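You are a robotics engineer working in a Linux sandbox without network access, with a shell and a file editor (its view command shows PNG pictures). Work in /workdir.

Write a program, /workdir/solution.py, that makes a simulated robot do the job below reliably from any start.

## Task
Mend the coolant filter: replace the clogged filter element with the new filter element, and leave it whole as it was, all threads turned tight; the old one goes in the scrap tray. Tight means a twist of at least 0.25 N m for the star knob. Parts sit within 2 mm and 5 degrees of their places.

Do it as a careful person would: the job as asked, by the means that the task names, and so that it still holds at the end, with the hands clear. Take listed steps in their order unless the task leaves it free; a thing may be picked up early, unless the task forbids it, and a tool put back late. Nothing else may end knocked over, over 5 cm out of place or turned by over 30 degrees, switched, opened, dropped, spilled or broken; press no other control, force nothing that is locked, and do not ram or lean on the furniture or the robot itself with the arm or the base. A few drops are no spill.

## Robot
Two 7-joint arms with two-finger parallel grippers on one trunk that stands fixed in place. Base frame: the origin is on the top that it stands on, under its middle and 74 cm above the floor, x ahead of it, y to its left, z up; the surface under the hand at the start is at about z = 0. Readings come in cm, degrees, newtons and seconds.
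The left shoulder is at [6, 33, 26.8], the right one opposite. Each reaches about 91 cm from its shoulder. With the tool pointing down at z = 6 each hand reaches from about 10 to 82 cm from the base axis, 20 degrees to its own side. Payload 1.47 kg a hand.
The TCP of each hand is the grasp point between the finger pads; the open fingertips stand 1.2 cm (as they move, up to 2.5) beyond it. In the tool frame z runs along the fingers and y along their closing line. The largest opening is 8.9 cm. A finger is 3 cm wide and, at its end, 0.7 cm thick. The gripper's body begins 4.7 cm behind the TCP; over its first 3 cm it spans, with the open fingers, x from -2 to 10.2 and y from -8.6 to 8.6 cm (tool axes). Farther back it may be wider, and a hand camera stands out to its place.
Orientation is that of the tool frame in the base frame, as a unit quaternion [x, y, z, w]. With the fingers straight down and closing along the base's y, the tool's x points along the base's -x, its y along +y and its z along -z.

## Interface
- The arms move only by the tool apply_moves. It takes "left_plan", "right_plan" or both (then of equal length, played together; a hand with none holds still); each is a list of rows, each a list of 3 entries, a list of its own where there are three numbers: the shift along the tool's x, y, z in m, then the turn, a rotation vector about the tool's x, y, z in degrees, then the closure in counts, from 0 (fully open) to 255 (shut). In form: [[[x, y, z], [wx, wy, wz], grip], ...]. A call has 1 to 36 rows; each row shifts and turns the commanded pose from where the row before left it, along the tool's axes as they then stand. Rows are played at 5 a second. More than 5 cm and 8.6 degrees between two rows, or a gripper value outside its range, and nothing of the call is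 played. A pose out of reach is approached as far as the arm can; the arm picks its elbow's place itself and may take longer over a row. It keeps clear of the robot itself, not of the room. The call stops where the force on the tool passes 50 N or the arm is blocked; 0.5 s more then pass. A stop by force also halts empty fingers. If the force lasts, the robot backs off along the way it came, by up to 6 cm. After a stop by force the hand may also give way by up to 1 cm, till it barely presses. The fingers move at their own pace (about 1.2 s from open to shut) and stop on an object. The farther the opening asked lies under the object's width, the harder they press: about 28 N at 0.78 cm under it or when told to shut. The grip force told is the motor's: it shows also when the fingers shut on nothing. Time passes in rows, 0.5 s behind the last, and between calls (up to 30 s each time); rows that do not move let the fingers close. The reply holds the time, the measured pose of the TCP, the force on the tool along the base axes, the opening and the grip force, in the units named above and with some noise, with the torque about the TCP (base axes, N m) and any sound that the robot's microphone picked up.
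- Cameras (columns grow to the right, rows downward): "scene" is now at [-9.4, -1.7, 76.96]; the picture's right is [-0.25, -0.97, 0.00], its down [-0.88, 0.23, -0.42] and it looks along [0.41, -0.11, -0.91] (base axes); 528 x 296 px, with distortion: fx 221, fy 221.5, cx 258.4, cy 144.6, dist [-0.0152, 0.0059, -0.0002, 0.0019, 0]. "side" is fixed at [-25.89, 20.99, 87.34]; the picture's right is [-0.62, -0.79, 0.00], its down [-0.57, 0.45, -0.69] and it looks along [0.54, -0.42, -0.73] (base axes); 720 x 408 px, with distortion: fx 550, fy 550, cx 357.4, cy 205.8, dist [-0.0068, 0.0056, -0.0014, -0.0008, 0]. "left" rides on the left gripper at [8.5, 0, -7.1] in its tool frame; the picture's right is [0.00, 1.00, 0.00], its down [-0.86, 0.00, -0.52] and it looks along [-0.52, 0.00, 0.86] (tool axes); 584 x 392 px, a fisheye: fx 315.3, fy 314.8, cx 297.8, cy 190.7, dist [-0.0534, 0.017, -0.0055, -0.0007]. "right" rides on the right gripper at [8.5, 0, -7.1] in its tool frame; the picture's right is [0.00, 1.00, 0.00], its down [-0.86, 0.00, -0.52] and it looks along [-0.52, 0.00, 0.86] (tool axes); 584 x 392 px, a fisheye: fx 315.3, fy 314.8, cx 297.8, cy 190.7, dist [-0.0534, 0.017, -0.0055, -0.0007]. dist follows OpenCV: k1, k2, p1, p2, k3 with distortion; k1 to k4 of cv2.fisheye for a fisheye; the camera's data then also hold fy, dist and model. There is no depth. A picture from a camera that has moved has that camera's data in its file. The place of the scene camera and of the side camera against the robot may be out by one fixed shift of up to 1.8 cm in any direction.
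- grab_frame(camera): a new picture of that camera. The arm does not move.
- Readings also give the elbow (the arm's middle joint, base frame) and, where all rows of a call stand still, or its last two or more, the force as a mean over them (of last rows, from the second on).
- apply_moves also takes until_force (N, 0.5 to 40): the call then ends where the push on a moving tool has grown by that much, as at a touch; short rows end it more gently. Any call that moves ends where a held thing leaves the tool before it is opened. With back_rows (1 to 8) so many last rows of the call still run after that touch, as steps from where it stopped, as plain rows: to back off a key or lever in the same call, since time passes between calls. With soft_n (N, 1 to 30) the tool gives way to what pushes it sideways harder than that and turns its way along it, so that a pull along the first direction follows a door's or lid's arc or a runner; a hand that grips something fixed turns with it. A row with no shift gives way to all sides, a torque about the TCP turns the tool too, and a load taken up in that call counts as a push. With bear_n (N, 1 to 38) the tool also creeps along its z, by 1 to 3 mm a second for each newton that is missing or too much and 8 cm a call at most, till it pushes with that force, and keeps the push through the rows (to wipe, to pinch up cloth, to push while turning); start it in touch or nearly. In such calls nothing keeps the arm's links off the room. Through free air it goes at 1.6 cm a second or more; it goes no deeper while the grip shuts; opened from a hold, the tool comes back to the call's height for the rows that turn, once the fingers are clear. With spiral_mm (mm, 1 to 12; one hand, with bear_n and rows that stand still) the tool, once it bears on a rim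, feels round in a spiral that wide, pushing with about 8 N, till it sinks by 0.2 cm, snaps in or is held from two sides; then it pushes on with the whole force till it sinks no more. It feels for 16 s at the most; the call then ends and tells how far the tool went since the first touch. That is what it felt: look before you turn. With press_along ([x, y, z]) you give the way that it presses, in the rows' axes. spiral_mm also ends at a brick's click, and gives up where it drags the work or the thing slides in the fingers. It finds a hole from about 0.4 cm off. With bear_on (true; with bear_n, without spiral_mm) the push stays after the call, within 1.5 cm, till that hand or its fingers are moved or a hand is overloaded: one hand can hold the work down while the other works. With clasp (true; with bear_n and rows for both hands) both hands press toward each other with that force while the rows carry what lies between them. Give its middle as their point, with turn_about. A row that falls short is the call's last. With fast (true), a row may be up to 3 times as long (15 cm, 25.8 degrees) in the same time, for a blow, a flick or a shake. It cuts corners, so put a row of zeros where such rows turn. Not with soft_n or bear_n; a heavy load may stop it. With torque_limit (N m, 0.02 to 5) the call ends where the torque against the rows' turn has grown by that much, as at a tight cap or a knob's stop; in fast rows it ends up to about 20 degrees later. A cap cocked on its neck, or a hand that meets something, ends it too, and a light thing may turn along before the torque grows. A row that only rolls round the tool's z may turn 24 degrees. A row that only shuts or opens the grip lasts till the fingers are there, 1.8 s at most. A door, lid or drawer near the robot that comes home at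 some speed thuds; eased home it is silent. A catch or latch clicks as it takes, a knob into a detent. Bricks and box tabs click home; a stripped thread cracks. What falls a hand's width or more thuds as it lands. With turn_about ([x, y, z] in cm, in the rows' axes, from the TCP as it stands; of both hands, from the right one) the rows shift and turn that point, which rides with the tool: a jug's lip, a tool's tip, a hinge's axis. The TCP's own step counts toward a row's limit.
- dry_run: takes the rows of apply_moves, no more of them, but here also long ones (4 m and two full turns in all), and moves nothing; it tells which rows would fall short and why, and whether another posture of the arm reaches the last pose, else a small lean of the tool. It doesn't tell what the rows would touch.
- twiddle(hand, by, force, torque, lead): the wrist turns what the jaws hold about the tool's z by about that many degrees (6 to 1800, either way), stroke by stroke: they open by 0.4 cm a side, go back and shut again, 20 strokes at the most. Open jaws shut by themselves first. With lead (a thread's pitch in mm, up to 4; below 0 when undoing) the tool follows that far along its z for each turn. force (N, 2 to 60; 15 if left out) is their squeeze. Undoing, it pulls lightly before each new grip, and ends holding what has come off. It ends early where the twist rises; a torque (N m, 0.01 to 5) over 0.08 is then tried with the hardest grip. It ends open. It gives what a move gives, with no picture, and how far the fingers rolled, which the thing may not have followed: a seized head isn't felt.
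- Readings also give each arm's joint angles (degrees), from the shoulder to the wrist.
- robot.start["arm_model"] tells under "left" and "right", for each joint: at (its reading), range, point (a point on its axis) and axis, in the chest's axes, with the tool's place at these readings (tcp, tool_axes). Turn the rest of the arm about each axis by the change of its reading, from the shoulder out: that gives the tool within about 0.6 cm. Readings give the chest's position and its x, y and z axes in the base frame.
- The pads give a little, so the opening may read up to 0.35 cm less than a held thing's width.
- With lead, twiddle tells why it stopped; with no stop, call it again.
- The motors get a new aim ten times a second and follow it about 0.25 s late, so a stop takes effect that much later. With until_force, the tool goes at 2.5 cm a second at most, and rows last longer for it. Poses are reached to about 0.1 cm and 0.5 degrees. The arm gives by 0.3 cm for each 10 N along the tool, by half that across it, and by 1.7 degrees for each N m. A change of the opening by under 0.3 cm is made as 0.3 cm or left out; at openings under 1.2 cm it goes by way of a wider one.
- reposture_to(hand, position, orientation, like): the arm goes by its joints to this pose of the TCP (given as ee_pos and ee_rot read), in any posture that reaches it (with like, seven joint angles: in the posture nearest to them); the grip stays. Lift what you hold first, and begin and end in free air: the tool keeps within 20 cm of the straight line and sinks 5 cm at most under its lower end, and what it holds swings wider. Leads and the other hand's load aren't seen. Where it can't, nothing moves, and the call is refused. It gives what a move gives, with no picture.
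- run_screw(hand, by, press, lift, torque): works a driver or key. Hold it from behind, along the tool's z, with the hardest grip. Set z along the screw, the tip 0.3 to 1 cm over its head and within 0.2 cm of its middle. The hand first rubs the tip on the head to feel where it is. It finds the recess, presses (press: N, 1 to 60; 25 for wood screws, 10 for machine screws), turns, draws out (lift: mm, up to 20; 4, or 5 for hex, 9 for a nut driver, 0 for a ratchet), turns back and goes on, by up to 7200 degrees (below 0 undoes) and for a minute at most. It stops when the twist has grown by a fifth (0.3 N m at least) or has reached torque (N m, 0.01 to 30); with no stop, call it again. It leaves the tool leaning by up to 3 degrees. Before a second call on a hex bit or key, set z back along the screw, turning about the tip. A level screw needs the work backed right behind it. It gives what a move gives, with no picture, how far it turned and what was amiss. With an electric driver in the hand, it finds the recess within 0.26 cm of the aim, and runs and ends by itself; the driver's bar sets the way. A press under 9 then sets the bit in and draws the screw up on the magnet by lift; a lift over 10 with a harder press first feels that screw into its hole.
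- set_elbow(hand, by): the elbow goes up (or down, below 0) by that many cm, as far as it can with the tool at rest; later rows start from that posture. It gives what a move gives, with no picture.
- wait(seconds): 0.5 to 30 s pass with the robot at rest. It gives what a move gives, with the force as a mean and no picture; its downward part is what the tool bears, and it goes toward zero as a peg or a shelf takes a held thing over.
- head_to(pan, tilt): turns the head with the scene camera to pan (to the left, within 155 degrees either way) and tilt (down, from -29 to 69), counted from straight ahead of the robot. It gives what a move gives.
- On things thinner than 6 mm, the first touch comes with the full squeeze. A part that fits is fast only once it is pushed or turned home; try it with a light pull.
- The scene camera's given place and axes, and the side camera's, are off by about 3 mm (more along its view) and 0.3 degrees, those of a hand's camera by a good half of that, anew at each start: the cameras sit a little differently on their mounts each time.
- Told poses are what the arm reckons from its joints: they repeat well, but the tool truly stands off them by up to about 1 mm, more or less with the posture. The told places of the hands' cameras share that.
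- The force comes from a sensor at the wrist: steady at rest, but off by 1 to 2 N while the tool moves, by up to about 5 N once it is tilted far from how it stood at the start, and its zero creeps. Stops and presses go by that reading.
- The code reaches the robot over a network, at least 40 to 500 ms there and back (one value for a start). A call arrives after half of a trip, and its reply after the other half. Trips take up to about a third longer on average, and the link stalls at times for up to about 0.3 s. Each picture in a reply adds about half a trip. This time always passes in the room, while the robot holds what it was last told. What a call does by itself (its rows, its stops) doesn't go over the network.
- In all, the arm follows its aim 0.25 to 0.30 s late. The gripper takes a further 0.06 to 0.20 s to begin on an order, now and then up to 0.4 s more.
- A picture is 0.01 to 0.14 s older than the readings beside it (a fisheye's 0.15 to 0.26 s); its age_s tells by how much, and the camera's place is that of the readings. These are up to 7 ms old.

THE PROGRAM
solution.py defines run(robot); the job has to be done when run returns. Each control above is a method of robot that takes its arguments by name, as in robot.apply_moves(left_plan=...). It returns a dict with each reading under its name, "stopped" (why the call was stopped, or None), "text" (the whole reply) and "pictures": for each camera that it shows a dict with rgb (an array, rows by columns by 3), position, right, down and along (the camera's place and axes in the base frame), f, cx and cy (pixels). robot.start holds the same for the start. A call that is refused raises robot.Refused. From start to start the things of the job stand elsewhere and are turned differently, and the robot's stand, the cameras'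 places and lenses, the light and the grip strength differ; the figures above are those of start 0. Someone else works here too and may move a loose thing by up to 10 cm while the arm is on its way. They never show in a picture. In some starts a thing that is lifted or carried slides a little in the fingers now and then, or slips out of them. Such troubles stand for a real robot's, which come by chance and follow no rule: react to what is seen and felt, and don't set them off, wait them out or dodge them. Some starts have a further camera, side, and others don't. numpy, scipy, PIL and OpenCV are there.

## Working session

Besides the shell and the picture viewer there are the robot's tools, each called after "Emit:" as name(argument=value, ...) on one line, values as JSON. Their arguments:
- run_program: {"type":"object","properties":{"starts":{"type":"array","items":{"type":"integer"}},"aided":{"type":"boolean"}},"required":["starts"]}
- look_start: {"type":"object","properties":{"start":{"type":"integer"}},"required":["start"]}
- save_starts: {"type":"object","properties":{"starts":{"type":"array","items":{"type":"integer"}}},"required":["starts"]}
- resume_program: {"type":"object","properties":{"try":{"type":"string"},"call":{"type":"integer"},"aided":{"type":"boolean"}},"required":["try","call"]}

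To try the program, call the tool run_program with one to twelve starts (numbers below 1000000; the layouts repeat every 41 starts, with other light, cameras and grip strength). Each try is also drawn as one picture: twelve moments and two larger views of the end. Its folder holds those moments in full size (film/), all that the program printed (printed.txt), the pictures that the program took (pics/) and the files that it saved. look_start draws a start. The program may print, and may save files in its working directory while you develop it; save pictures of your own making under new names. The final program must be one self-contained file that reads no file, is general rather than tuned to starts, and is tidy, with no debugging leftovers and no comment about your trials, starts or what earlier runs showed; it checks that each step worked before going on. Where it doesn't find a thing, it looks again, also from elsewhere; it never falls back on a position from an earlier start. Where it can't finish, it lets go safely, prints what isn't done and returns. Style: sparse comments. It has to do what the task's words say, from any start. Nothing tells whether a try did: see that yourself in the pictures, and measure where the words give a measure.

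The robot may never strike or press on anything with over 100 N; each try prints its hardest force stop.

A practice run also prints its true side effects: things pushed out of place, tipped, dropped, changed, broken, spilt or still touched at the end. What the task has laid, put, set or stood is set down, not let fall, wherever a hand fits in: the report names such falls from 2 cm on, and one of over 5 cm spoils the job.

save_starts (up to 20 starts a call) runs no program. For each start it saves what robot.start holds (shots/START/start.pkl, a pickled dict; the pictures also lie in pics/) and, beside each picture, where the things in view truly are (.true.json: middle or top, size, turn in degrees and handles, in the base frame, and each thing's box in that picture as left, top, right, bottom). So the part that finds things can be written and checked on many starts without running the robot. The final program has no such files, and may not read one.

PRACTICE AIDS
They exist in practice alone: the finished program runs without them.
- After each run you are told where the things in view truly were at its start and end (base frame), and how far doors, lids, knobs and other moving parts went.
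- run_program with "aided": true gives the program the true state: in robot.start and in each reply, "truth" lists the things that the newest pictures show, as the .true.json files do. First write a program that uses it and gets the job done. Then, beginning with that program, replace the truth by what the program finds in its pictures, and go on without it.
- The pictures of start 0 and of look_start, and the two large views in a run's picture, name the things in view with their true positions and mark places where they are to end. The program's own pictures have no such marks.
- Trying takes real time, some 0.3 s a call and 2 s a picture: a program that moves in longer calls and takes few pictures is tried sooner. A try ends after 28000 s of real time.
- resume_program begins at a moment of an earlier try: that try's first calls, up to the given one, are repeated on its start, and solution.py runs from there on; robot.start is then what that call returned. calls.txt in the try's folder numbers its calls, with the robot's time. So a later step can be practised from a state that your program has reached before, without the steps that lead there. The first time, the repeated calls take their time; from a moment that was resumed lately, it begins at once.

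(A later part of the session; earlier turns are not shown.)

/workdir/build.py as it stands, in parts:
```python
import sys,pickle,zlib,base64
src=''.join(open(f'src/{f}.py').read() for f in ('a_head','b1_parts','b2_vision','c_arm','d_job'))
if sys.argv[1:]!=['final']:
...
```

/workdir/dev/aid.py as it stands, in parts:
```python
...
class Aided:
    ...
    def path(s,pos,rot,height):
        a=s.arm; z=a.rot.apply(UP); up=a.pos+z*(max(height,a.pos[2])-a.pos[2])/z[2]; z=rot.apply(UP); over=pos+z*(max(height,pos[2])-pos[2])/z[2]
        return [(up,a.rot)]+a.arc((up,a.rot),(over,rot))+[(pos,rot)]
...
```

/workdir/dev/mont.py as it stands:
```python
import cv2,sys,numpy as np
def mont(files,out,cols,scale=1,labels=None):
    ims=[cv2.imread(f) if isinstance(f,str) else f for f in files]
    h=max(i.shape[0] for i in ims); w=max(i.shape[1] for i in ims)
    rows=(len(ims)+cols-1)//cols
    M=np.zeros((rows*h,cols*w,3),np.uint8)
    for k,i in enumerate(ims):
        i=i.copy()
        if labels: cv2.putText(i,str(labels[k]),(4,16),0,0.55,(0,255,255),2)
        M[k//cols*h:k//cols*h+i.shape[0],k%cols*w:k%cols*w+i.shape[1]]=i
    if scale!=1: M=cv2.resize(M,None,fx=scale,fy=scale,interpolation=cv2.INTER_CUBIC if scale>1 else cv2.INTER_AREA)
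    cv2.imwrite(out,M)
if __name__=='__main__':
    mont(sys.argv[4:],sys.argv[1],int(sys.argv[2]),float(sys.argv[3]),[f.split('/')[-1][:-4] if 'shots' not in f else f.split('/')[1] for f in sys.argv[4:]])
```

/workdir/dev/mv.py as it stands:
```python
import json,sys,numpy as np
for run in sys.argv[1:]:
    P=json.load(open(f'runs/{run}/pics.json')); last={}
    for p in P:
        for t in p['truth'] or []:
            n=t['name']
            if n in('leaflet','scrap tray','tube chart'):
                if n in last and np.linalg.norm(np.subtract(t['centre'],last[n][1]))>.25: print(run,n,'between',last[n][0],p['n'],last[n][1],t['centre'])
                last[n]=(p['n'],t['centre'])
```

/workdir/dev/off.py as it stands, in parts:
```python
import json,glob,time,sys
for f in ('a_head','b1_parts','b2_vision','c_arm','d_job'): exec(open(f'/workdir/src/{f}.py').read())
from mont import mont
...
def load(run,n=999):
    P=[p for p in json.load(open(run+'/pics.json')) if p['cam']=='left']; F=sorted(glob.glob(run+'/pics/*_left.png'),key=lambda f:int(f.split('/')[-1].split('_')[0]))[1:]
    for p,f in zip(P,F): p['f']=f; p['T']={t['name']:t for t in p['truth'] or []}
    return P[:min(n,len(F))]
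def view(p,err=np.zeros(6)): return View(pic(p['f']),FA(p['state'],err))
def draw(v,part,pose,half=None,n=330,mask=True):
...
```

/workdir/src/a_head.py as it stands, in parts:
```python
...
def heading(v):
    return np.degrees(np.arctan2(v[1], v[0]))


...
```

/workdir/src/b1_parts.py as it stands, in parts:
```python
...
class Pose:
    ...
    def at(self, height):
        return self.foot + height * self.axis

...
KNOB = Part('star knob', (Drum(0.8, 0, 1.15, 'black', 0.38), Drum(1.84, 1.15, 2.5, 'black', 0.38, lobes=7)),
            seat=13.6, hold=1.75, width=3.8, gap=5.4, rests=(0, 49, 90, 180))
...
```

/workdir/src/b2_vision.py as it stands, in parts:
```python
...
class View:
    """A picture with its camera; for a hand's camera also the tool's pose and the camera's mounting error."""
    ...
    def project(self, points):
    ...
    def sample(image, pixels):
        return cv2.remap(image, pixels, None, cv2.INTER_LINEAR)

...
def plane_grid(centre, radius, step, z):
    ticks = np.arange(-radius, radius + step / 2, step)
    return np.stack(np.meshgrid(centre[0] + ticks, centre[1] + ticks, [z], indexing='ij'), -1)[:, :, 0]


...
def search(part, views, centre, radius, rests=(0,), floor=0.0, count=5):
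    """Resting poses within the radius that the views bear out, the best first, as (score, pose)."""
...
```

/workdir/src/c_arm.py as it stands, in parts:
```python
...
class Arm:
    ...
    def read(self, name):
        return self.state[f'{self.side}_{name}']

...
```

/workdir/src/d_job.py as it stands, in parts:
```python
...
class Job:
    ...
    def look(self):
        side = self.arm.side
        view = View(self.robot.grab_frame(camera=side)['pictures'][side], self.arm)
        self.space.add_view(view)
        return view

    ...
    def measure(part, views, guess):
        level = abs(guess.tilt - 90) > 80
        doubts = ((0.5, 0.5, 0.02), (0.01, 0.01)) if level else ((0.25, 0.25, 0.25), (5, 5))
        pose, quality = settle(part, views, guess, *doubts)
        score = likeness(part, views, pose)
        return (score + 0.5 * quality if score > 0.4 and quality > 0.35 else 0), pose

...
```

View /workdir/runs/016_start26/film.png

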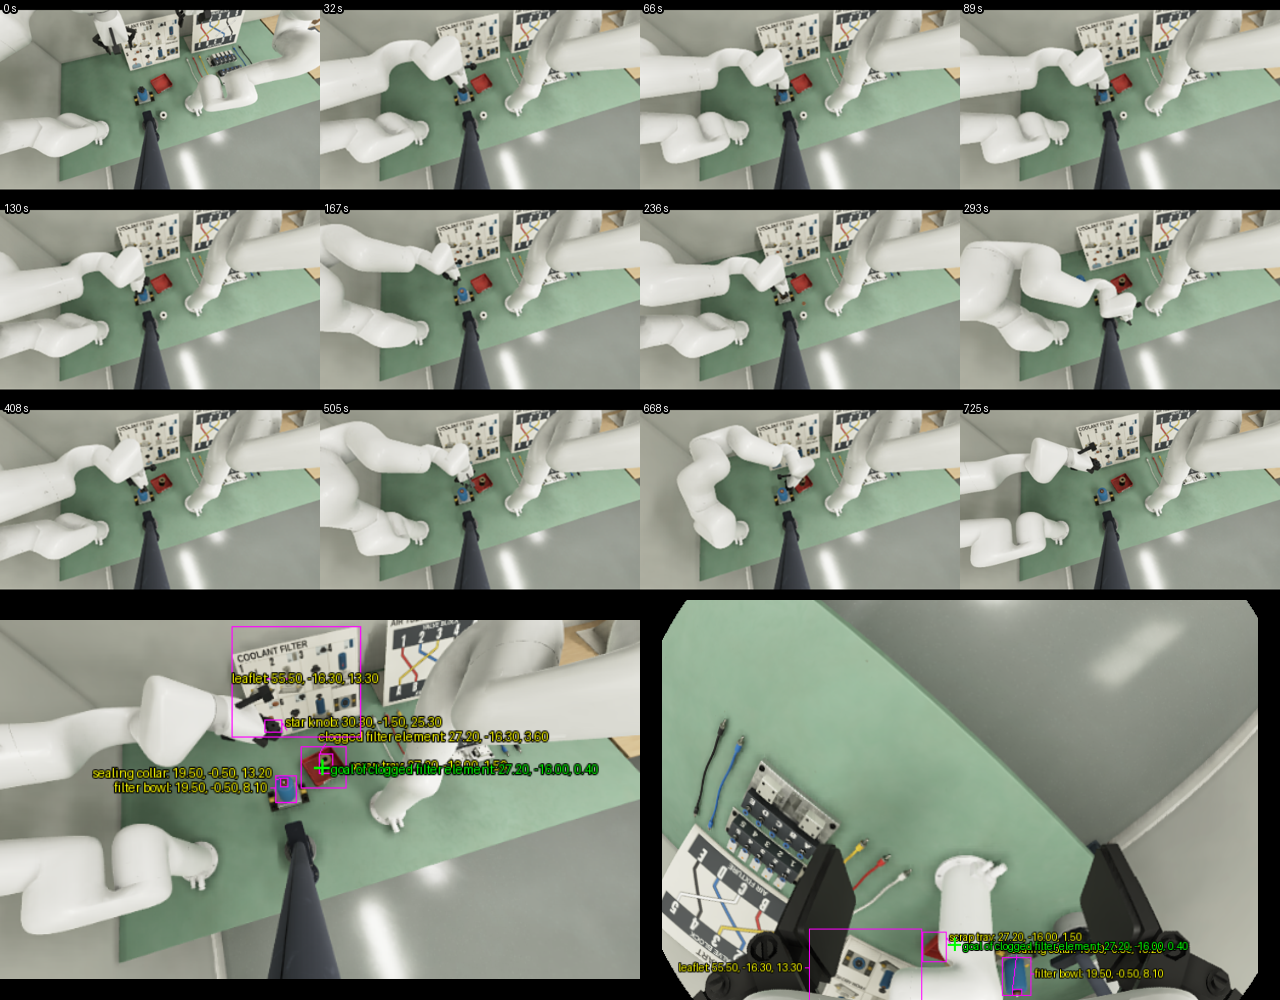

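```bash
cd /workdir && cat > dev/fk.py <<'E'
import pickle,glob,numpy as np,re,sys
from scipy.spatial.transform import Rotation as R
np.set_printoptions(precision=1,suppress=True,linewidth=200)
s=pickle.load(open(sorted(glob.glob('shots/*/start.pkl'))[0],'rb')); M=s['arm_model']['left']; C=np.array(s['chest position'])
def fk(J):
    P=np.vstack([M['point'],M['tcp']]).astype(float); A=np.array(M['axis'],float); T=np.array(M['tool_axes'],float)
    for i in range(7):
        r=R.from_rotvec(A[i]/np.linalg.norm(A[i])*(J[i]-M['at'][i]),degrees=True)
        P[i+1:]=P[i]+r.apply(P[i+1:]-P[i]); T=r.apply(T)
        if i<6: A[i+1:]=r.apply(A[i+1:])
    return P+C,A,T
def link_pts(J):
    P,A,T=fk(J); w=P[4]; ax=A[4]; corner=w+((P[3]-w)@ax)*ax
    return P[3],corner,w,P[7]
if __name__=='__main__':
    for J in ([90,-37,-57,166,-14,3,-33],[88,-39,-50,163,-13,8,-30],[85,-42,-48,164,-14,10,-29],[101,-14,-62,167,-13,-8,-14],[170,-20,-126,165,7,-26,-32],[23,-18,35,139,12,56,78],[61,63,30,24,-26,96,-82]):
        print(J,*link_pts(J), 'wrist dist',np.linalg.norm(link_pts(J)[2]-[6,33,26.8]).round(1))
    for f in sorted(glob.glob('runs/016_*/log.txt')):
        Js=[eval(m) for m in re.findall(r' l .* J (\[[^\]]*\])',open(f).read())]
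        L=np.array([link_pts(J) for J in Js]); Js=np.array(Js)
        print(f[5:17],'corner min',L[:,1].min(0),'max',L[:,1].max(0),'J4',Js[:,3].min(),Js[:,3].max(),'J2',Js[:,1].min(),Js[:,1].max(),'J3',Js[:,2].min(),Js[:,2].max())
E
python3 dev/fk.py; python3 - <<'E'
import json,numpy as np,glob,cv2
from PIL import Image
import sys
exec(''.join(open(f'/workdir/src/{f}.py').read() for f in ('a_head','b1_parts','b2_vision')))
import pickle
tiles=[]
for n in (0,26,1,8,2,25):
    f=glob.glob(f'/workdir/shots/{n}/start.pkl')
    if not f: print('no',n); continue
    s=pickle.load(open(f[0],'rb')); v=View(s['pictures']['scene'])
    g=plane_grid((10,10),90,0.5,0); im=v.sample(v.rgb,v.project(g))[::-1,::-1].astype(np.uint8).copy()
    for y in range(-80,101,20): cv2.line(im,(int((100-y)*2),0),(int((100-y)*2),8),(255,0,0)); cv2.putText(im,str(y),(int((100-y)*2)-8,20),0,0.35,(255,0,0))
    for x in range(-80,101,20): cv2.putText(im,str(x),(0,int((100-x)*2)+4),0,0.35,(255,0,0))
    tiles.append(im)
Image.fromarray(np.vstack([np.hstack(tiles[:3]),np.hstack(tiles[3:6])])).save('/workdir/my_plan.png')
E
```

```text
[90, -37, -57, 166, -14, 3, -33] [10.4 48.4 51.9] [16.7 46.2 55.9] [23.7 22.6 32.1] [32.9  2.7 18.5] wrist dist 21.2
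[88, -39, -50, 163, -13, 8, -30] [ 9.5 49.  51.7] [15.2 46.9 56.5] [23.8 21.6 35.1] [32.5  1.1 22. ] wrist dist 22.7
[85, -42, -48, 164, -14, 10, -29] [ 8.4 50.3 50.9] [14.1 48.5 55.8] [23.4 22.5 35.6] [32.2  1.8 22.8] wrist dist 22.2
[101, -14, -62, 167, -13, -8, -14] [11.5 36.7 55.8] [17.4 32.5 58.4] [21.9 19.8 26.9] [31.6  3.5  9.4] wrist dist 20.6
[170, -20, -126, 165, 7, -26, -32] [19.5 31.1 53.3] [25.3 25.9 53.7] [20.2 17.8 20.8] [31.9  3.2  3. ] wrist dist 21.7
[23, -18, 35, 139, 12, 56, 78] [ 0.3 32.2 56. ] [ 1.7 27.9 62.3] [20.1  6.1 43.4] [25.2  0.2 18.8] wrist dist 34.6
[61, 63, 30, 24, -26, 96, -82] [17.4  7.1 36.1] [20.5  8.8 42.9] [ 30.6 -23.8  46.4] [ 32.5 -31.   21.7] wrist dist 64.9
016_start0/l corner min [-7.9  4.5 50.7] max [21.5 41.3 63.7] J4 78 152 J2 -34 42 J3 -45 40
016_start1/l corner min [ 6.2  8.8 42.9] max [20.5 30.3 64.2] J4 23 153 J2 -11 63 J3 8 33
016_start13/ corner min [-3.4 10.6 54.2] max [21.5 38.7 64.1] J4 91 153 J2 -25 33 J3 -15 64
016_start15/ corner min [-8.3  9.7 48.6] max [26.2 38.3 64.3] J4 74 169 J2 -35 49 J3 -8 145
016_start17/ corner min [-6.2  9.5 54.2] max [30.3 38.3 64.1] J4 74 150 J2 -30 42 J3 -11 87
016_start18/ corner min [-12.   14.8  54.2] max [21.  45.7 64.2] J4 107 180 J2 -56 12 J3 -36 28
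016_start25/ corner min [-3.6 11.3 56.3] max [18.4 40.7 64.3] J4 90 162 J2 -27 25 J3 -23 39
016_start26/ corner min [-3.5  7.7 53.1] max [25.3 48.6 64.2] J4 99 171 J2 -43 34 J3 -126 36
016_start3/l corner min [-4.4 10.3 54. ] max [21.6 38.4 63.7] J4 80 150 J2 -27 34 J3 -19 37
016_start31/ corner min [-19.9  12.3  40.2] max [22.4 62.1 64.3] J4 102 181 J2 -82 20 J3 -96 30
016_start32/ corner min [-2.1 10.8 51.7] max [23.2 32.7 64.3] J4 80 156 J2 -19 41 J3 -18 73
016_start8/l corner min [-0.8  8.7 49.8] max [23.2 31.8 64.3] J4 80 153 J2 -21 46 J3 0 49
```

View /workdir/my_plan.png

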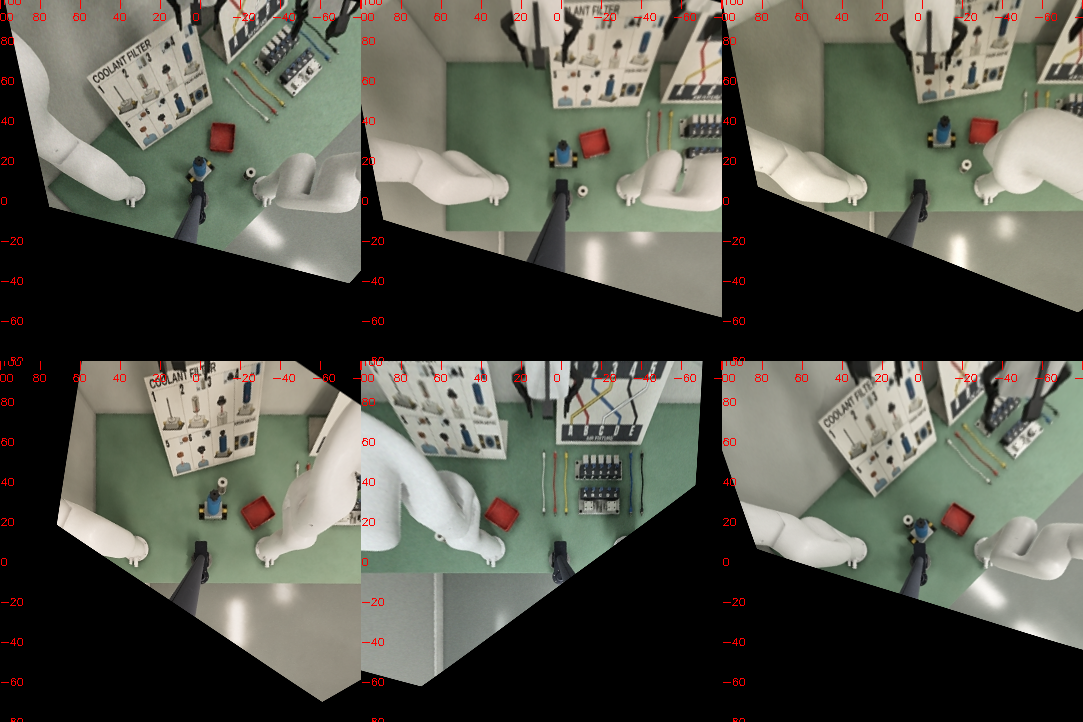

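```bash
cd /workdir && grep -v '^#' runs/016_start26/log.txt | awk '$1>=284 && $1<=304' | cut -c1-230; for s in 0 3 13; do echo == $s; grep -B4 -A4 'did not close' runs/016_start$s/notes.txt | cut -c1-170; done
```

```text
285 grip<grasp<take<one apply l  t 470.4 [28.02, -4.36, 19.99] F [0.21, -0.42, 0.15] Tz -0.01 w 5.4 0.0 J [43, -5, 16, 128, 2, 57, 133] 
286 grasp<take<one apply l  t 478.4 [28.28, -5.08, 17.85] F [0.3, -0.3, 0.8] Tz -0.01 w 5.4 0.1 J [47, -2, 12, 128, 0, 54, -106] 
287 grasp<take<one apply l  t 480.1 [28.25, -5.02, 8.34] F [0.59, -0.68, -0.14] Tz -0.01 w 5.4 0.1 J [47, 8, 13, 134, -3, 38, -104] 
288 look<confirm<grasp<take PIC
289 grasp<take<one apply l  t 482.0 [28.3, -5.13, 8.64] F [0.11, -0.29, 0.18] Tz -0.02 w 5.4 0.1 J [47, 8, 13, 134, -2, 39, -104] 
290 feel<grasp<take<one apply l {'until_force': 5.5} t 484.9 [28.28, -5.04, 4.44] F [-0.4, -0.4, 1.9] Tz -0.03 w 5.4 0.1 J [47, 14, 12, 135, -5, 32, -102] stopped in row 11 (left hand): the force on the tool changed by as much as 
291 release<let_be<grasp<take apply l  t 486.6 [28.22, -4.98, 9.96] F [0.2, -0.26, 0.48] Tz 0.0 w 5.4 0.0 J [46, 6, 14, 133, -2, 41, -104] 
292 look<confirm<let_be<grasp PIC
293 reposture<one apply l  t 489.8 [28.19, -4.95, 37.93] F [-0.04, -0.11, 0.71] Tz -0.01 w 5.4 0.1 J [44, -7, 14, 99, 2, 87, -107] 
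294 reposture<one repos l  t 492.8 [19.44, -0.59, 37.98] F [0.3, -0.5, 0.4] Tz 0.0 w 5.4 0.0 J [66, -22, 2, 113, 1, 88, -1] 
296 grasp<take<one apply l  t 497.9 [28.24, -4.92, 8.88] F [0.5, -0.64, 0.13] Tz -0.01 w 5.4 0.0 J [69, 7, -10, 134, 2, 39, -106] 
297 look<confirm<grasp<take PIC
298 grasp<take<one apply l  t 500.0 [28.23, -4.9, 9.0] F [0.22, -0.33, 0.41] Tz -0.02 w 5.4 0.1 J [69, 7, -10, 134, 1, 39, -106] 
299 feel<grasp<take<one apply l {'until_force': 5.5} t 503.2 [28.21, -5.01, 4.45] F [0.4, -0.4, 1.3] Tz 0.01 w 5.4 0.3 J [72, 13, -12, 135, 6, 32, -109] stopped in row 12 (left hand): the force on the tool changed by as much as wa
300 release<let_be<grasp<take apply l  t 504.9 [28.19, -4.93, 9.93] F [0.08, -0.4, 0.35] Tz 0.0 w 5.4 0.1 J [72, 6, -12, 134, 2, 41, -107] 
301 look<confirm<let_be<grasp PIC
303 grasp<take<one apply l  t 513.8 [28.16, -4.93, 9.02] F [0.48, -0.53, 0.24] Tz -0.01 w 5.4 0.1 J [70, 7, -10, 134, 2, 40, 75] 
304 look<confirm<grasp<take PIC
== 0
[224 t378]   confirm new filter element True [14.2  -0.73  7.3 ] err [-0.   -0.03  0.  ] tilt 0/0
[226 t382] STEP 7 fit the element retainer  real 801
[230 t389]   confirm element retainer True [ 20.01 -21.12   1.01] err [ 0.01 -0.02  0.01] tilt 0/0
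[239 t404]   confirm element retainer False [ 20.01 -21.12   1.01] err [-6.79  2.88  0.01] tilt 0/0
Trying again: element retainer: the fingers did not close on it
[259 t446]   inspect element retainer [ 27.02 -24.07   1.  ] -> [ 26.87 -24.03   1.  ] err [ 0.07 -0.03 -0.  ] tilt 0/0
[259 t446] seek element retainer [ 26.87 -24.03   1.  ] err [ 0.07 -0.03 -0.  ] tilt 0/0
[263 t456]   confirm element retainer True [ 26.88 -24.02   1.  ] err [ 0.08 -0.02  0.  ] tilt 0/0
[270 t467]   took element retainer w 2.18 [ 26.85 -24.03   1.  ] err [ 0.05 -0.03  0.  ] tilt 0/0 seen-taken [-0.36 -0.03  0.21] 1.7
== 3
[185 t296]   confirm new filter element True [19.5 -0.6  7.3] err [ 0.  -0.1  0. ] tilt 0/0
[185 t296] STEP 7 fit the element retainer  real 655
[189 t301]   confirm element retainer True [ 14.01 -14.03   1.01] err [ 0.01 -0.03  0.01] tilt 0/0
[197 t312]   confirm element retainer False [ 14.01 -14.03   1.01] err [3.01 4.47 0.01] tilt 0/0
Trying again: element retainer: the fingers did not close on it
[216 t336]   inspect element retainer [ 10.94 -18.66   1.  ] -> [ 10.99 -18.61   0.99] err [-0.01 -0.11 -0.01] tilt 0/0
[216 t336] seek element retainer [ 10.99 -18.61   0.99] err [-0.01 -0.11 -0.01] tilt 0/0
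[226 t343]   confirm element retainer True [ 11.01 -18.56   0.99] err [ 0.01 -0.06 -0.01] tilt 0/0
[233 t353]   took element retainer w 2.2 [ 11.02 -18.59   0.99] err [ 0.02  0.01 -0.01] tilt 0/0 seen-taken [-0.34  0.02  0.3 ] 2.2
== 13
[282 t474]   confirm sealing collar True [19.46 -0.43 13.2 ] err [-0.04  0.07  0.  ] tilt 0/0
[282 t474] STEP 10 fit the star knob  real 974
[286 t480]   confirm star knob True [29.94 -7.84  1.25] err [-0.06  0.06 -0.05] tilt 0/0
[295 t494]   confirm star knob False [29.94 -7.84  1.25] err [-1.16  5.06 -0.05] tilt 0/0
Trying again: star knob: the fingers did not close on it
[314 t534]   inspect star knob [ 30.97 -12.92   1.25] -> [ 31.03 -12.88   1.25] err [-0.07  0.02 -0.05] tilt 0/0
[314 t534] seek star knob [ 31.03 -12.88   1.25] err [-0.07  0.02 -0.05] tilt 0/0
[318 t545]   confirm star knob True [ 31.05 -12.87   1.25] err [-0.05  0.03 -0.05] tilt 0/0
[325 t556]   took star knob w 3.84 [ 31.11 -12.84   1.25] err [-0.09  0.06 -0.05] tilt 0/1 seen-taken [-0.11  0.    0.02] 0.9
```

```bash
cd /workdir && for s in 15 31; do echo == $s; grep -A9 'Trying' runs/016_start$s/notes.txt | cut -c1-150; done; python3 dev/mv.py $(cd runs; ls -d 016_*) | cut -c1-200 | head -20; grep -c 'SLID\|UNSURE' runs/016_*/notes.txt | tr '\n' ' '; grep 'SLID\|UNSURE\|False' runs/016_*/notes.txt | grep -v start26 | cut -c6-190
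```

```text
== 15
Trying again: the left arm was stopped on its way
[97 t179]   inspect star knob [12.85 -8.82  1.25] -> [12.81 -8.81  1.25] err [ 0.01 -0.01 -0.05] tilt 0/0
[97 t179] seek star knob [12.81 -8.81  1.25] err [ 0.01 -0.01 -0.05] tilt 0/0
[97 t179] STEP 2 take off the sealing collar  real 379
[101 t187]   confirm sealing collar True [24.5  -5.56 13.2 ] err [ 0.   -0.06  0.  ] tilt 0/0
[108 t196]   took sealing collar w 2.23 [24.56 -5.53 13.2 ] err [ 0.06 -0.03  0.  ] tilt 0/0 seen-taken [-0.13  0.06 -0.01] 1.8
[112 t201]   load sealing collar w 2.23 [ 18.88 -18.98   7.37] err [-0.02 -0.08 -0.03] tilt 0/0  
[117 t207]   confirm sealing collar True [ 18.95 -19.04   0.4 ] err [-0.05 -0.04  0.  ] tilt 0/0
[117 t207] STEP 3 take off the filter bowl  real 439
[121 t211]   confirm filter bowl True [24.5  -5.56  8.1 ] err [ 0.   -0.06  0.  ] tilt 0/0
== 31
Trying again: the left arm was stopped on its way
[111 t222] seek sealing collar [29.43 49.49 13.2 ] err [-0.07 -0.01  0.  ] tilt 0/0
[116 t236]   confirm sealing collar True [29.43 49.49 13.2 ] err [-0.07 -0.01  0.  ] tilt 0/0
[123 t247]   took sealing collar w 2.29 [29.41 49.52 13.2 ] err [-0.09 -0.08  0.  ] tilt 0/0 seen-taken [-0.11 -0.01  0.04] 3.1
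[127 t253]   load sealing collar w 2.29 [19.98 62.91  7.29] err [-0.12 -0.09 -0.01] tilt 0/0  
[132 t260]   confirm sealing collar True [19.98 63.1   0.4 ] err [-0.02  0.   -0.  ] tilt 0/0
[134 t266] STEP 3 take off the filter bowl  real 522
[138 t270]   confirm filter bowl True [29.43 49.49  8.1 ] err [-0.07 -0.01  0.  ] tilt 0/0
[145 t282]   took filter bowl w 5.72 [29.42 49.5   8.1 ] err [-0.08  0.   -0.  ] tilt 0/0 seen-taken [ 0.13 -0.01 -0.25] 0.5
Trying again: the left arm was stopped on its way
[157 t306] seek filter bowl [29.43 49.49  8.1 ] err [-0.07 -0.01  0.  ] tilt 0/0
[161 t316]   confirm filter bowl True [29.43 49.49  8.1 ] err [-0.07 -0.01  0.  ] tilt 0/0
[168 t329]   took filter bowl w 5.81 [29.42 49.51  8.1 ] err [-0.08  0.01  0.  ] tilt 0/0 seen-taken [ 0.09 -0.01 -0.22] 0.3
[172 t336]   load filter bowl w 5.81 [38.05 61.03 11.7 ] err [-0.05  0.03  0.  ] tilt 0/0  
[177 t343]   confirm filter bowl True [37.94 60.97  4.71] err [-0.16 -0.03  0.01] tilt 0/0
[179 t348] STEP 4 take off the element retainer  real 675
[183 t353]   confirm element retainer True [29.43 49.49 11.  ] err [-0.07 -0.01  0.  ] tilt 0/0
[187 t360]   took element retainer w 2.16 [29.42 49.51 11.  ] err [-0.08  0.01  0.  ] tilt 0/0 seen-taken [ 0.01 -0.05 -0.11] 0.1
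[191 t366]   load element retainer w 2.16 [25.01 71.01  8.01] err [ 0.01 -0.09  0.01] tilt 0/0  
--
Trying again: the left arm was stopped on its way
[376 t626]   inspect filter bowl [38.03 61.17  4.7 ] -> [38.03 61.14  4.73] err [-0.07  0.04  0.03] tilt 0/0
[376 t626] seek filter bowl [38.03 61.14  4.73] err [-0.07  0.04  0.03] tilt 0/0
[379 t635]   confirm filter bowl True [38.06 61.12  4.73] err [-0.04  0.02  0.03] tilt 0/0
[384 t644]   took filter bowl w 5.76 [38.06 61.11  4.73] err [-0.04  0.01  0.03] tilt 0/0 seen-taken [ 0.08 -0.05 -0.21] 0.4
[388 t649]   load filter bowl w 5.76 [29.53 49.44 20.26] err [-0.07 -0.06  0.06] tilt 0/0  
[395 t664]   confirm filter bowl True [29.43 49.49  8.1 ] err [-0.07 -0.01  0.  ] tilt 0/0
[397 t668] STEP 9 fit the sealing collar  real 1326
[401 t674]   confirm sealing collar True [19.97 63.09  0.4 ] err [-0.03 -0.01 -0.  ] tilt 0/0
[408 t686]   took sealing collar w 2.2 [19.92 63.11  0.4 ] err [ 0.02 -0.09 -0.  ] tilt 0/0 seen-taken [-0.1  -0.05 -0.  ] 1.1
runs/016_start0/notes.txt:0 runs/016_start1/notes.txt:0 runs/016_start13/notes.txt:0 runs/016_start15/notes.txt:2 runs/016_start17/notes.txt:0 runs/016_start18/notes.txt:0 runs/016_start25/notes.txt:0 runs/016_start26/notes.txt:0 runs/016_start3/notes.txt:0 runs/016_start31/notes.txt:0 runs/016_start32/notes.txt:0 runs/016_start8/notes.txt:0 016_start0/notes.txt:[239 t404]   confirm element retainer False [ 20.01 -21.12   1.01] err [-6.79  2.88  0.01] tilt 0/0
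016_start13/notes.txt:[295 t494]   confirm star knob False [29.94 -7.84  1.25] err [-1.16  5.06 -0.05] tilt 0/0
016_start15/notes.txt:[236 t341]   load new filter element w 4.23 [23.94 -4.37 17.67] err [ 0.04  0.23 -0.03] tilt 26/26 SLID 
016_start15/notes.txt:[239 t345]   load new filter element w 4.23 [15.11 -1.16 10.1 ] err [ 0.21  0.14 -0.1 ] tilt 0/2 SLID 
016_start18/notes.txt:[211 t385]   confirm filter bowl False [21.03 62.06  4.72] err [ 6.63 -5.64  0.02] tilt 0/0
016_start3/notes.txt:[197 t312]   confirm element retainer False [ 14.01 -14.03   1.01] err [3.01 4.47 0.01] tilt 0/0
016_start31/notes.txt:[240 t417]   confirm new filter element False [16.33 30.01  3.2 ] err [-0.17 -0.09  0.  ] tilt 0/0
```

```bash
cd /workdir && cat dev/off.py | head -60; python3 - <<'E'
import json
P=json.load(open('runs/016_start26/pics.json'))
for i,p in enumerate(P):
    if 263<p['n']<305: print(i,p['n'],p['label'][:20],[t for t in p['truth'] if t['name']=='star knob'][:1] if p['n']==283 else '')
E
```

```text
import json,glob,time,sys
for f in ('a_head','b1_parts','b2_vision','c_arm','d_job'): exec(open(f'/workdir/src/{f}.py').read())
from mont import mont
np.set_printoptions(precision=2,suppress=True,linewidth=170)
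PARTS={p.name:p for p in (KNOB,COLLAR,BOWL,RETAINER,OLD,NEW)}
class FA:
    def __init__(s,st,err,side='left'): s.pos=np.array(st[side+'_ee_pos']); s.rot=Rotation.from_quat(st[side+'_ee_rot']); s.width=st[side+'_gripper_width']; s.camera_error=err
def pic(f):
    p=json.load(open(f[:-4]+'.json')); p['rgb']=cv2.imread(f)[...,::-1].copy(); return p
def load(run,n=999):
    P=[p for p in json.load(open(run+'/pics.json')) if p['cam']=='left']; F=sorted(glob.glob(run+'/pics/*_left.png'),key=lambda f:int(f.split('/')[-1].split('_')[0]))[1:]
    for p,f in zip(P,F): p['f']=f; p['T']={t['name']:t for t in p['truth'] or []}
    return P[:min(n,len(F))]
def view(p,err=np.zeros(6)): return View(pic(p['f']),FA(p['state'],err))
def draw(v,part,pose,half=None,n=330,mask=True):
    c=pose.at(part.height/2); half=half or np.hypot(part.radius,part.height/2)*1.35
    px=v.project(c[None])[0]; h=int(half/np.linalg.norm(c-v.eye)*v.focal[0])+1; k=n/(2*h)
    M=np.array([[k,0,n/2-k*px[0]],[0,k,n/2-k*px[1]]]); im=cv2.warpAffine((255*(v.rgb/255)**.6).astype(np.uint8)[...,::-1],M,(n,n),flags=cv2.INTER_CUBIC)
    if mask:
        m=cv2.warpAffine(v.clear,M,(n,n))<.5; im[cv2.morphologyEx(m.astype(np.uint8),cv2.MORPH_GRADIENT,np.ones((2,2)))>0]=(255,0,255)
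    for q in v.project(outline(part,pose,v.eye)[0]): cv2.circle(im,tuple(int(round(x)) for x in M@[*q,1]),1,(0,255,255),-1)
    return im
45 268 look<look_past_load< 
46 271 look<look_past_load< 
47 274 look<look_past_load< 
48 277 look<inspect<seek<on 
49 280 look<inspect<seek<on 
50 283 look<inspect<seek<on [{'name': 'star knob', 'centre': [27.9, -5.1, 1.9], 'size': [3.9, 3.8, 2.5], 'yaw': -10.0, 'tilt': 90, 'foot_top_z': [0.0, 3.8]}]
51 288 look<confirm<grasp<t 
52 292 look<confirm<let_be< 
53 297 look<confirm<grasp<t 
54 301 look<confirm<let_be< 
55 304 look<confirm<grasp<t 
```

```bash
cd /workdir && cat dev/mont.py; cat > dev/k1.py <<'E'
import sys; sys.path.insert(0,'dev')
exec(open('dev/off.py').read())
P=load('runs/016_start26')
ims=[]
for ns in ((277,280,283),(317,320,323),(340,343,346),(363,366,369)):
    ps=[p for p in P if ns[0]-1<=p['n']<=ns[-1] and 'inspect' in p['label']]
    V=[view(p,np.array(p['err'])) for p in ps]
    F=search(KNOB,V,np.array([27.8,-5.2,0]),4,KNOB.rests,0,8)
    res=[]
    for sc,g in F[:5]:
        s2,q=Job.measure(KNOB,V,g); print(f'{sc:.2f}',g.at(1.25),round(g.tilt),round(heading(g.axis)),'->',f'{s2:.2f}',q.at(1.25),round(q.tilt),round(heading(q.axis))); res.append((s2,q))
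    print()
    q=max(res,key=lambda r:r[0])[1]
    if len(ims)<6: ims+=[draw(v,KNOB,q,3.2) for v in V]
cv2.imwrite('my_k.png',np.vstack([np.hstack(ims[:3]),np.hstack(ims[3:6])]))
E
python3 dev/k1.py
```

```text
import cv2,sys,numpy as np
def mont(files,out,cols,scale=1,labels=None):
    ims=[cv2.imread(f) if isinstance(f,str) else f for f in files]
    h=max(i.shape[0] for i in ims); w=max(i.shape[1] for i in ims)
    rows=(len(ims)+cols-1)//cols
    M=np.zeros((rows*h,cols*w,3),np.uint8)
    for k,i in enumerate(ims):
        i=i.copy()
        if labels: cv2.putText(i,str(labels[k]),(4,16),0,0.55,(0,255,255),2)
        M[k//cols*h:k//cols*h+i.shape[0],k%cols*w:k%cols*w+i.shape[1]]=i
    if scale!=1: M=cv2.resize(M,None,fx=scale,fy=scale,interpolation=cv2.INTER_CUBIC if scale>1 else cv2.INTER_AREA)
    cv2.imwrite(out,M)
if __name__=='__main__':
    mont(sys.argv[4:],sys.argv[1],int(sys.argv[2]),float(sys.argv[3]),[f.split('/')[-1][:-4] if 'shots' not in f else f.split('/')[1] for f in sys.argv[4:]])
0.58 [28.18 -4.84  1.84] 90 -159 -> 0.00 [28.28 -5.09  1.92] 89 -166
0.55 [28.09 -4.97  1.45] 49 130 -> 0.00 [28.05 -4.95  1.5 ] 47 121
0.54 [27.85 -4.84  1.25] 0 0 -> 0.00 [27.87 -4.77  1.25] 0 -129
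0.47 [28.05 -4.75  1.25] 180 0 -> 0.00 [28.32 -4.67  1.25] 180 91

0.59 [28.27 -4.88  1.84] 90 -156 -> 0.00 [28.22 -4.92  2.24] 89 -158
0.55 [28.18 -4.97  1.45] 49 132 -> 0.74 [28.09 -5.01  1.36] 44 123
0.53 [27.85 -4.84  1.25] 0 0 -> 0.00 [27.87 -4.77  1.25] 0 -160
0.46 [28.18 -4.84  1.25] 180 0 -> 0.00 [28.29 -4.77  1.25] 180 164

0.59 [27.85 -5.06  1.45] 49 82 -> 0.80 [27.82 -5.09  1.78] 49 80
0.59 [28.18 -5.06  1.84] 90 -158 -> 0.00 [28.18 -5.07  2.22] 90 -162
0.53 [27.85 -4.75  1.25] 0 0 -> 0.00 [27.87 -4.77  1.25] 0 -140
0.47 [28.18 -4.84  1.25] 180 0 -> 0.00 [28.36 -4.77  1.25] 180 -164

0.73 [27.81 -5.17  1.84] 90 77 -> 1.14 [27.8  -5.18  1.93] 90 79
0.53 [27.7  -5.1   1.45] 49 62 -> 0.71 [27.71 -5.05  1.83] 54 61
0.49 [27.9  -4.75  1.25] 0 0 -> 0.00 [27.88 -4.77  1.25] 0 173
0.45 [27.9  -5.19  1.25] 180 0 -> 0.00 [28.07 -5.17  1.25] 180 -102
```

View /workdir/my_k.png

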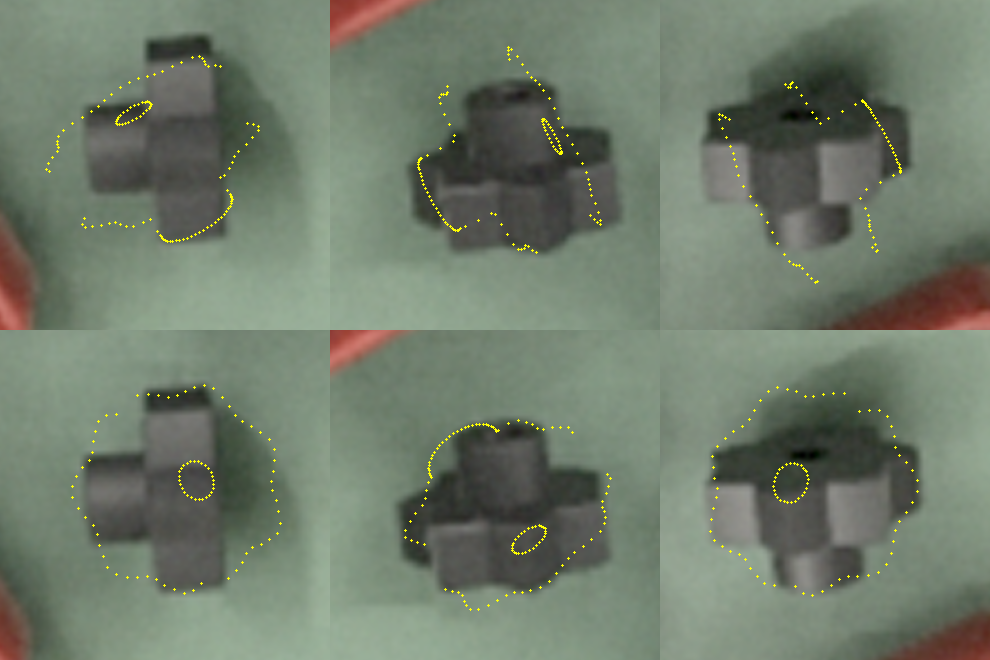

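```bash
cd /workdir && cat > dev/fk2.py <<'E'
import sys; sys.path.insert(0,'dev')
from fk import *
from scipy.optimize import least_squares
import json
P,A,T=fk([90,-37,-57,166,-14,3,-33]); print('J4 axis',A[3].round(2),'J5',A[4].round(2))
def ik(r,z):
    def f(q):
        P,A,T=fk([0,q[0],0,q[1],0,q[2],0]); return [P[7][0]-6-r,P[7][2]-z,30*T[2][0]]
    q=least_squares(f,[0,100,90]).x; e,c,w,t=link_pts([0,q[0],0,q[1],0,q[2],0]); return q,e[0]-6,c[0]-6
for z in (6,15,22,30,34,38):
    print(z,'  '.join(f'r{r}: e{ik(r,z)[1]:5.1f} c{ik(r,z)[2]:5.1f}' for r in (30,35,38,41,44,48,52)))
rows=[]
for n in range(40):
    fs=glob.glob(f'shots/{n}/pics/*.true.json'); T={}
    for f in fs:
        d=json.load(open(f)); d=d if isinstance(d,list) else d.get('things',d)
        for t in d: T[t['name']]=t
    g=lambda k: np.array(T[k].get('centre',T[k].get('top')))[:2] if k in T else None
    r=lambda k: round(float(np.linalg.norm(g(k)-[6,33]))) if k in T else None
    rows.append((n,g('filter bowl'),r('filter bowl'),r('scrap tray'),r('new filter element')))
print('; '.join(f'{n} {p} {a} t{b} n{c}' for n,p,a,b,c in rows))
E
python3 dev/fk2.py
```

```text
J4 axis [ 0.5  0.7 -0.5] J5 [-0.2  0.7  0.7]
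6 r30: e -1.4 c  5.4  r35: e  3.5 c 10.2  r38: e  6.0 c 12.7  r41: e  8.4 c 15.0  r44: e 10.7 c 17.1  r48: e 13.6 c 19.7  r52: e 16.3 c 22.2
15 r30: e -9.1 c -4.3  r35: e -3.5 c  1.6  r38: e -0.4 c  4.8  r41: e  2.6 c  7.7  r44: e  5.4 c 10.4  r48: e  8.9 c 13.8  r52: e 12.3 c 16.9
22 r30: e-11.9 c -8.7  r35: e -6.5 c -2.9  r38: e -3.3 c  0.4  r41: e -0.3 c  3.5  r44: e  2.7 c  6.4  r48: e  6.5 c 10.1  r52: e 10.2 c 13.6
30 r30: e-12.7 c-11.2  r35: e -7.7 c -5.8  r38: e -4.7 c -2.6  r41: e -1.7 c  0.4  r44: e  1.3 c  3.4  r48: e  5.3 c  7.3  r52: e  9.3 c 11.1
34 r30: e-12.4 c-11.7  r35: e -7.6 c -6.5  r38: e -4.6 c -3.5  r41: e -1.6 c -0.4  r44: e  1.4 c  2.6  r48: e  5.4 c  6.5  r52: e  9.5 c 10.4
38 r30: e-11.7 c-11.8  r35: e -7.0 c -6.8  r38: e -4.1 c -3.8  r41: e -1.2 c -0.8  r44: e  1.8 c  2.2  r48: e  5.9 c  6.2  r52: e 10.2 c 10.2
0 [14.1 -0.7] 35 t51 n58; 1 [ 29.5 -10.5] 49 t69 n55; 2 [29.5 49.5] 29 t17 n22; 3 [19.5 -0.5] 36 t57 n51; 4 [19.5 -0.5] 36 t57 n49; 5 [ 14.5 -10.5] 44 t64 n49; 6 [19.5 -0.5] 36 tNone n49; 7 [19.5 -0.5] 36 tNone n48; 8 [24.5 -5.5] 43 tNone n52; 9 [ 29.5 -10.5] 49 t67 n50; 10 [ 29.5 -10.5] 49 tNone n47; 11 [24.5 -5.5] 43 t62 n47; 12 [ 29.5 -10.5] 49 t68 n45; 13 [19.5 -0.5] 36 t56 n46; 14 [14.1 -0.7] 35 t34 n57; 15 [24.5 -5.5] 43 t64 n51; 16 [24.5 -5.5] 43 t60 n41; 17 [19.5 -0.5] 36 tNone n54; 18 [29.5 49.5] 29 tNone n40; 19 [14.1 -0.7] 35 t45 n49; 20 [ 29.5 -10.5] 49 t68 n61; 21 [24.5 -5.5] 43 t63 n40; 22 [17.7 -4.2] 39 tNone n42; 23 [19.5 -0.5] 36 t54 n42; 24 [24.5 -5.5] 43 t59 n55; 25 [14.1 -0.7] 35 t53 n30; 26 [19.5 -0.5] 36 t53 n43; 27 [19.5 -0.5] 36 t55 n45; 28 [24.5 -5.5] 43 t64 n32; 29 [ 29.5 -10.5] 49 t64 n45; 30 [24.5 -5.5] 43 tNone n40; 31 [29.5 49.5] 29 tNone n11; 32 [24.5 -5.5] 43 t60 n55; 33 [19.5 -0.5] 36 t53 n49; 34 [19.5 -0.5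] 36 tNone n49; 35 [19.5 -0.5] 36 t53 n43; 36 [19.5 -0.5] 36 t58 n43; 37 [19.5 -0.5] 36 t57 n46; 38 [19.5 -0.5] 36 t55 n52; 39 [ 29.5 -10.5] 49 tNone n64
```

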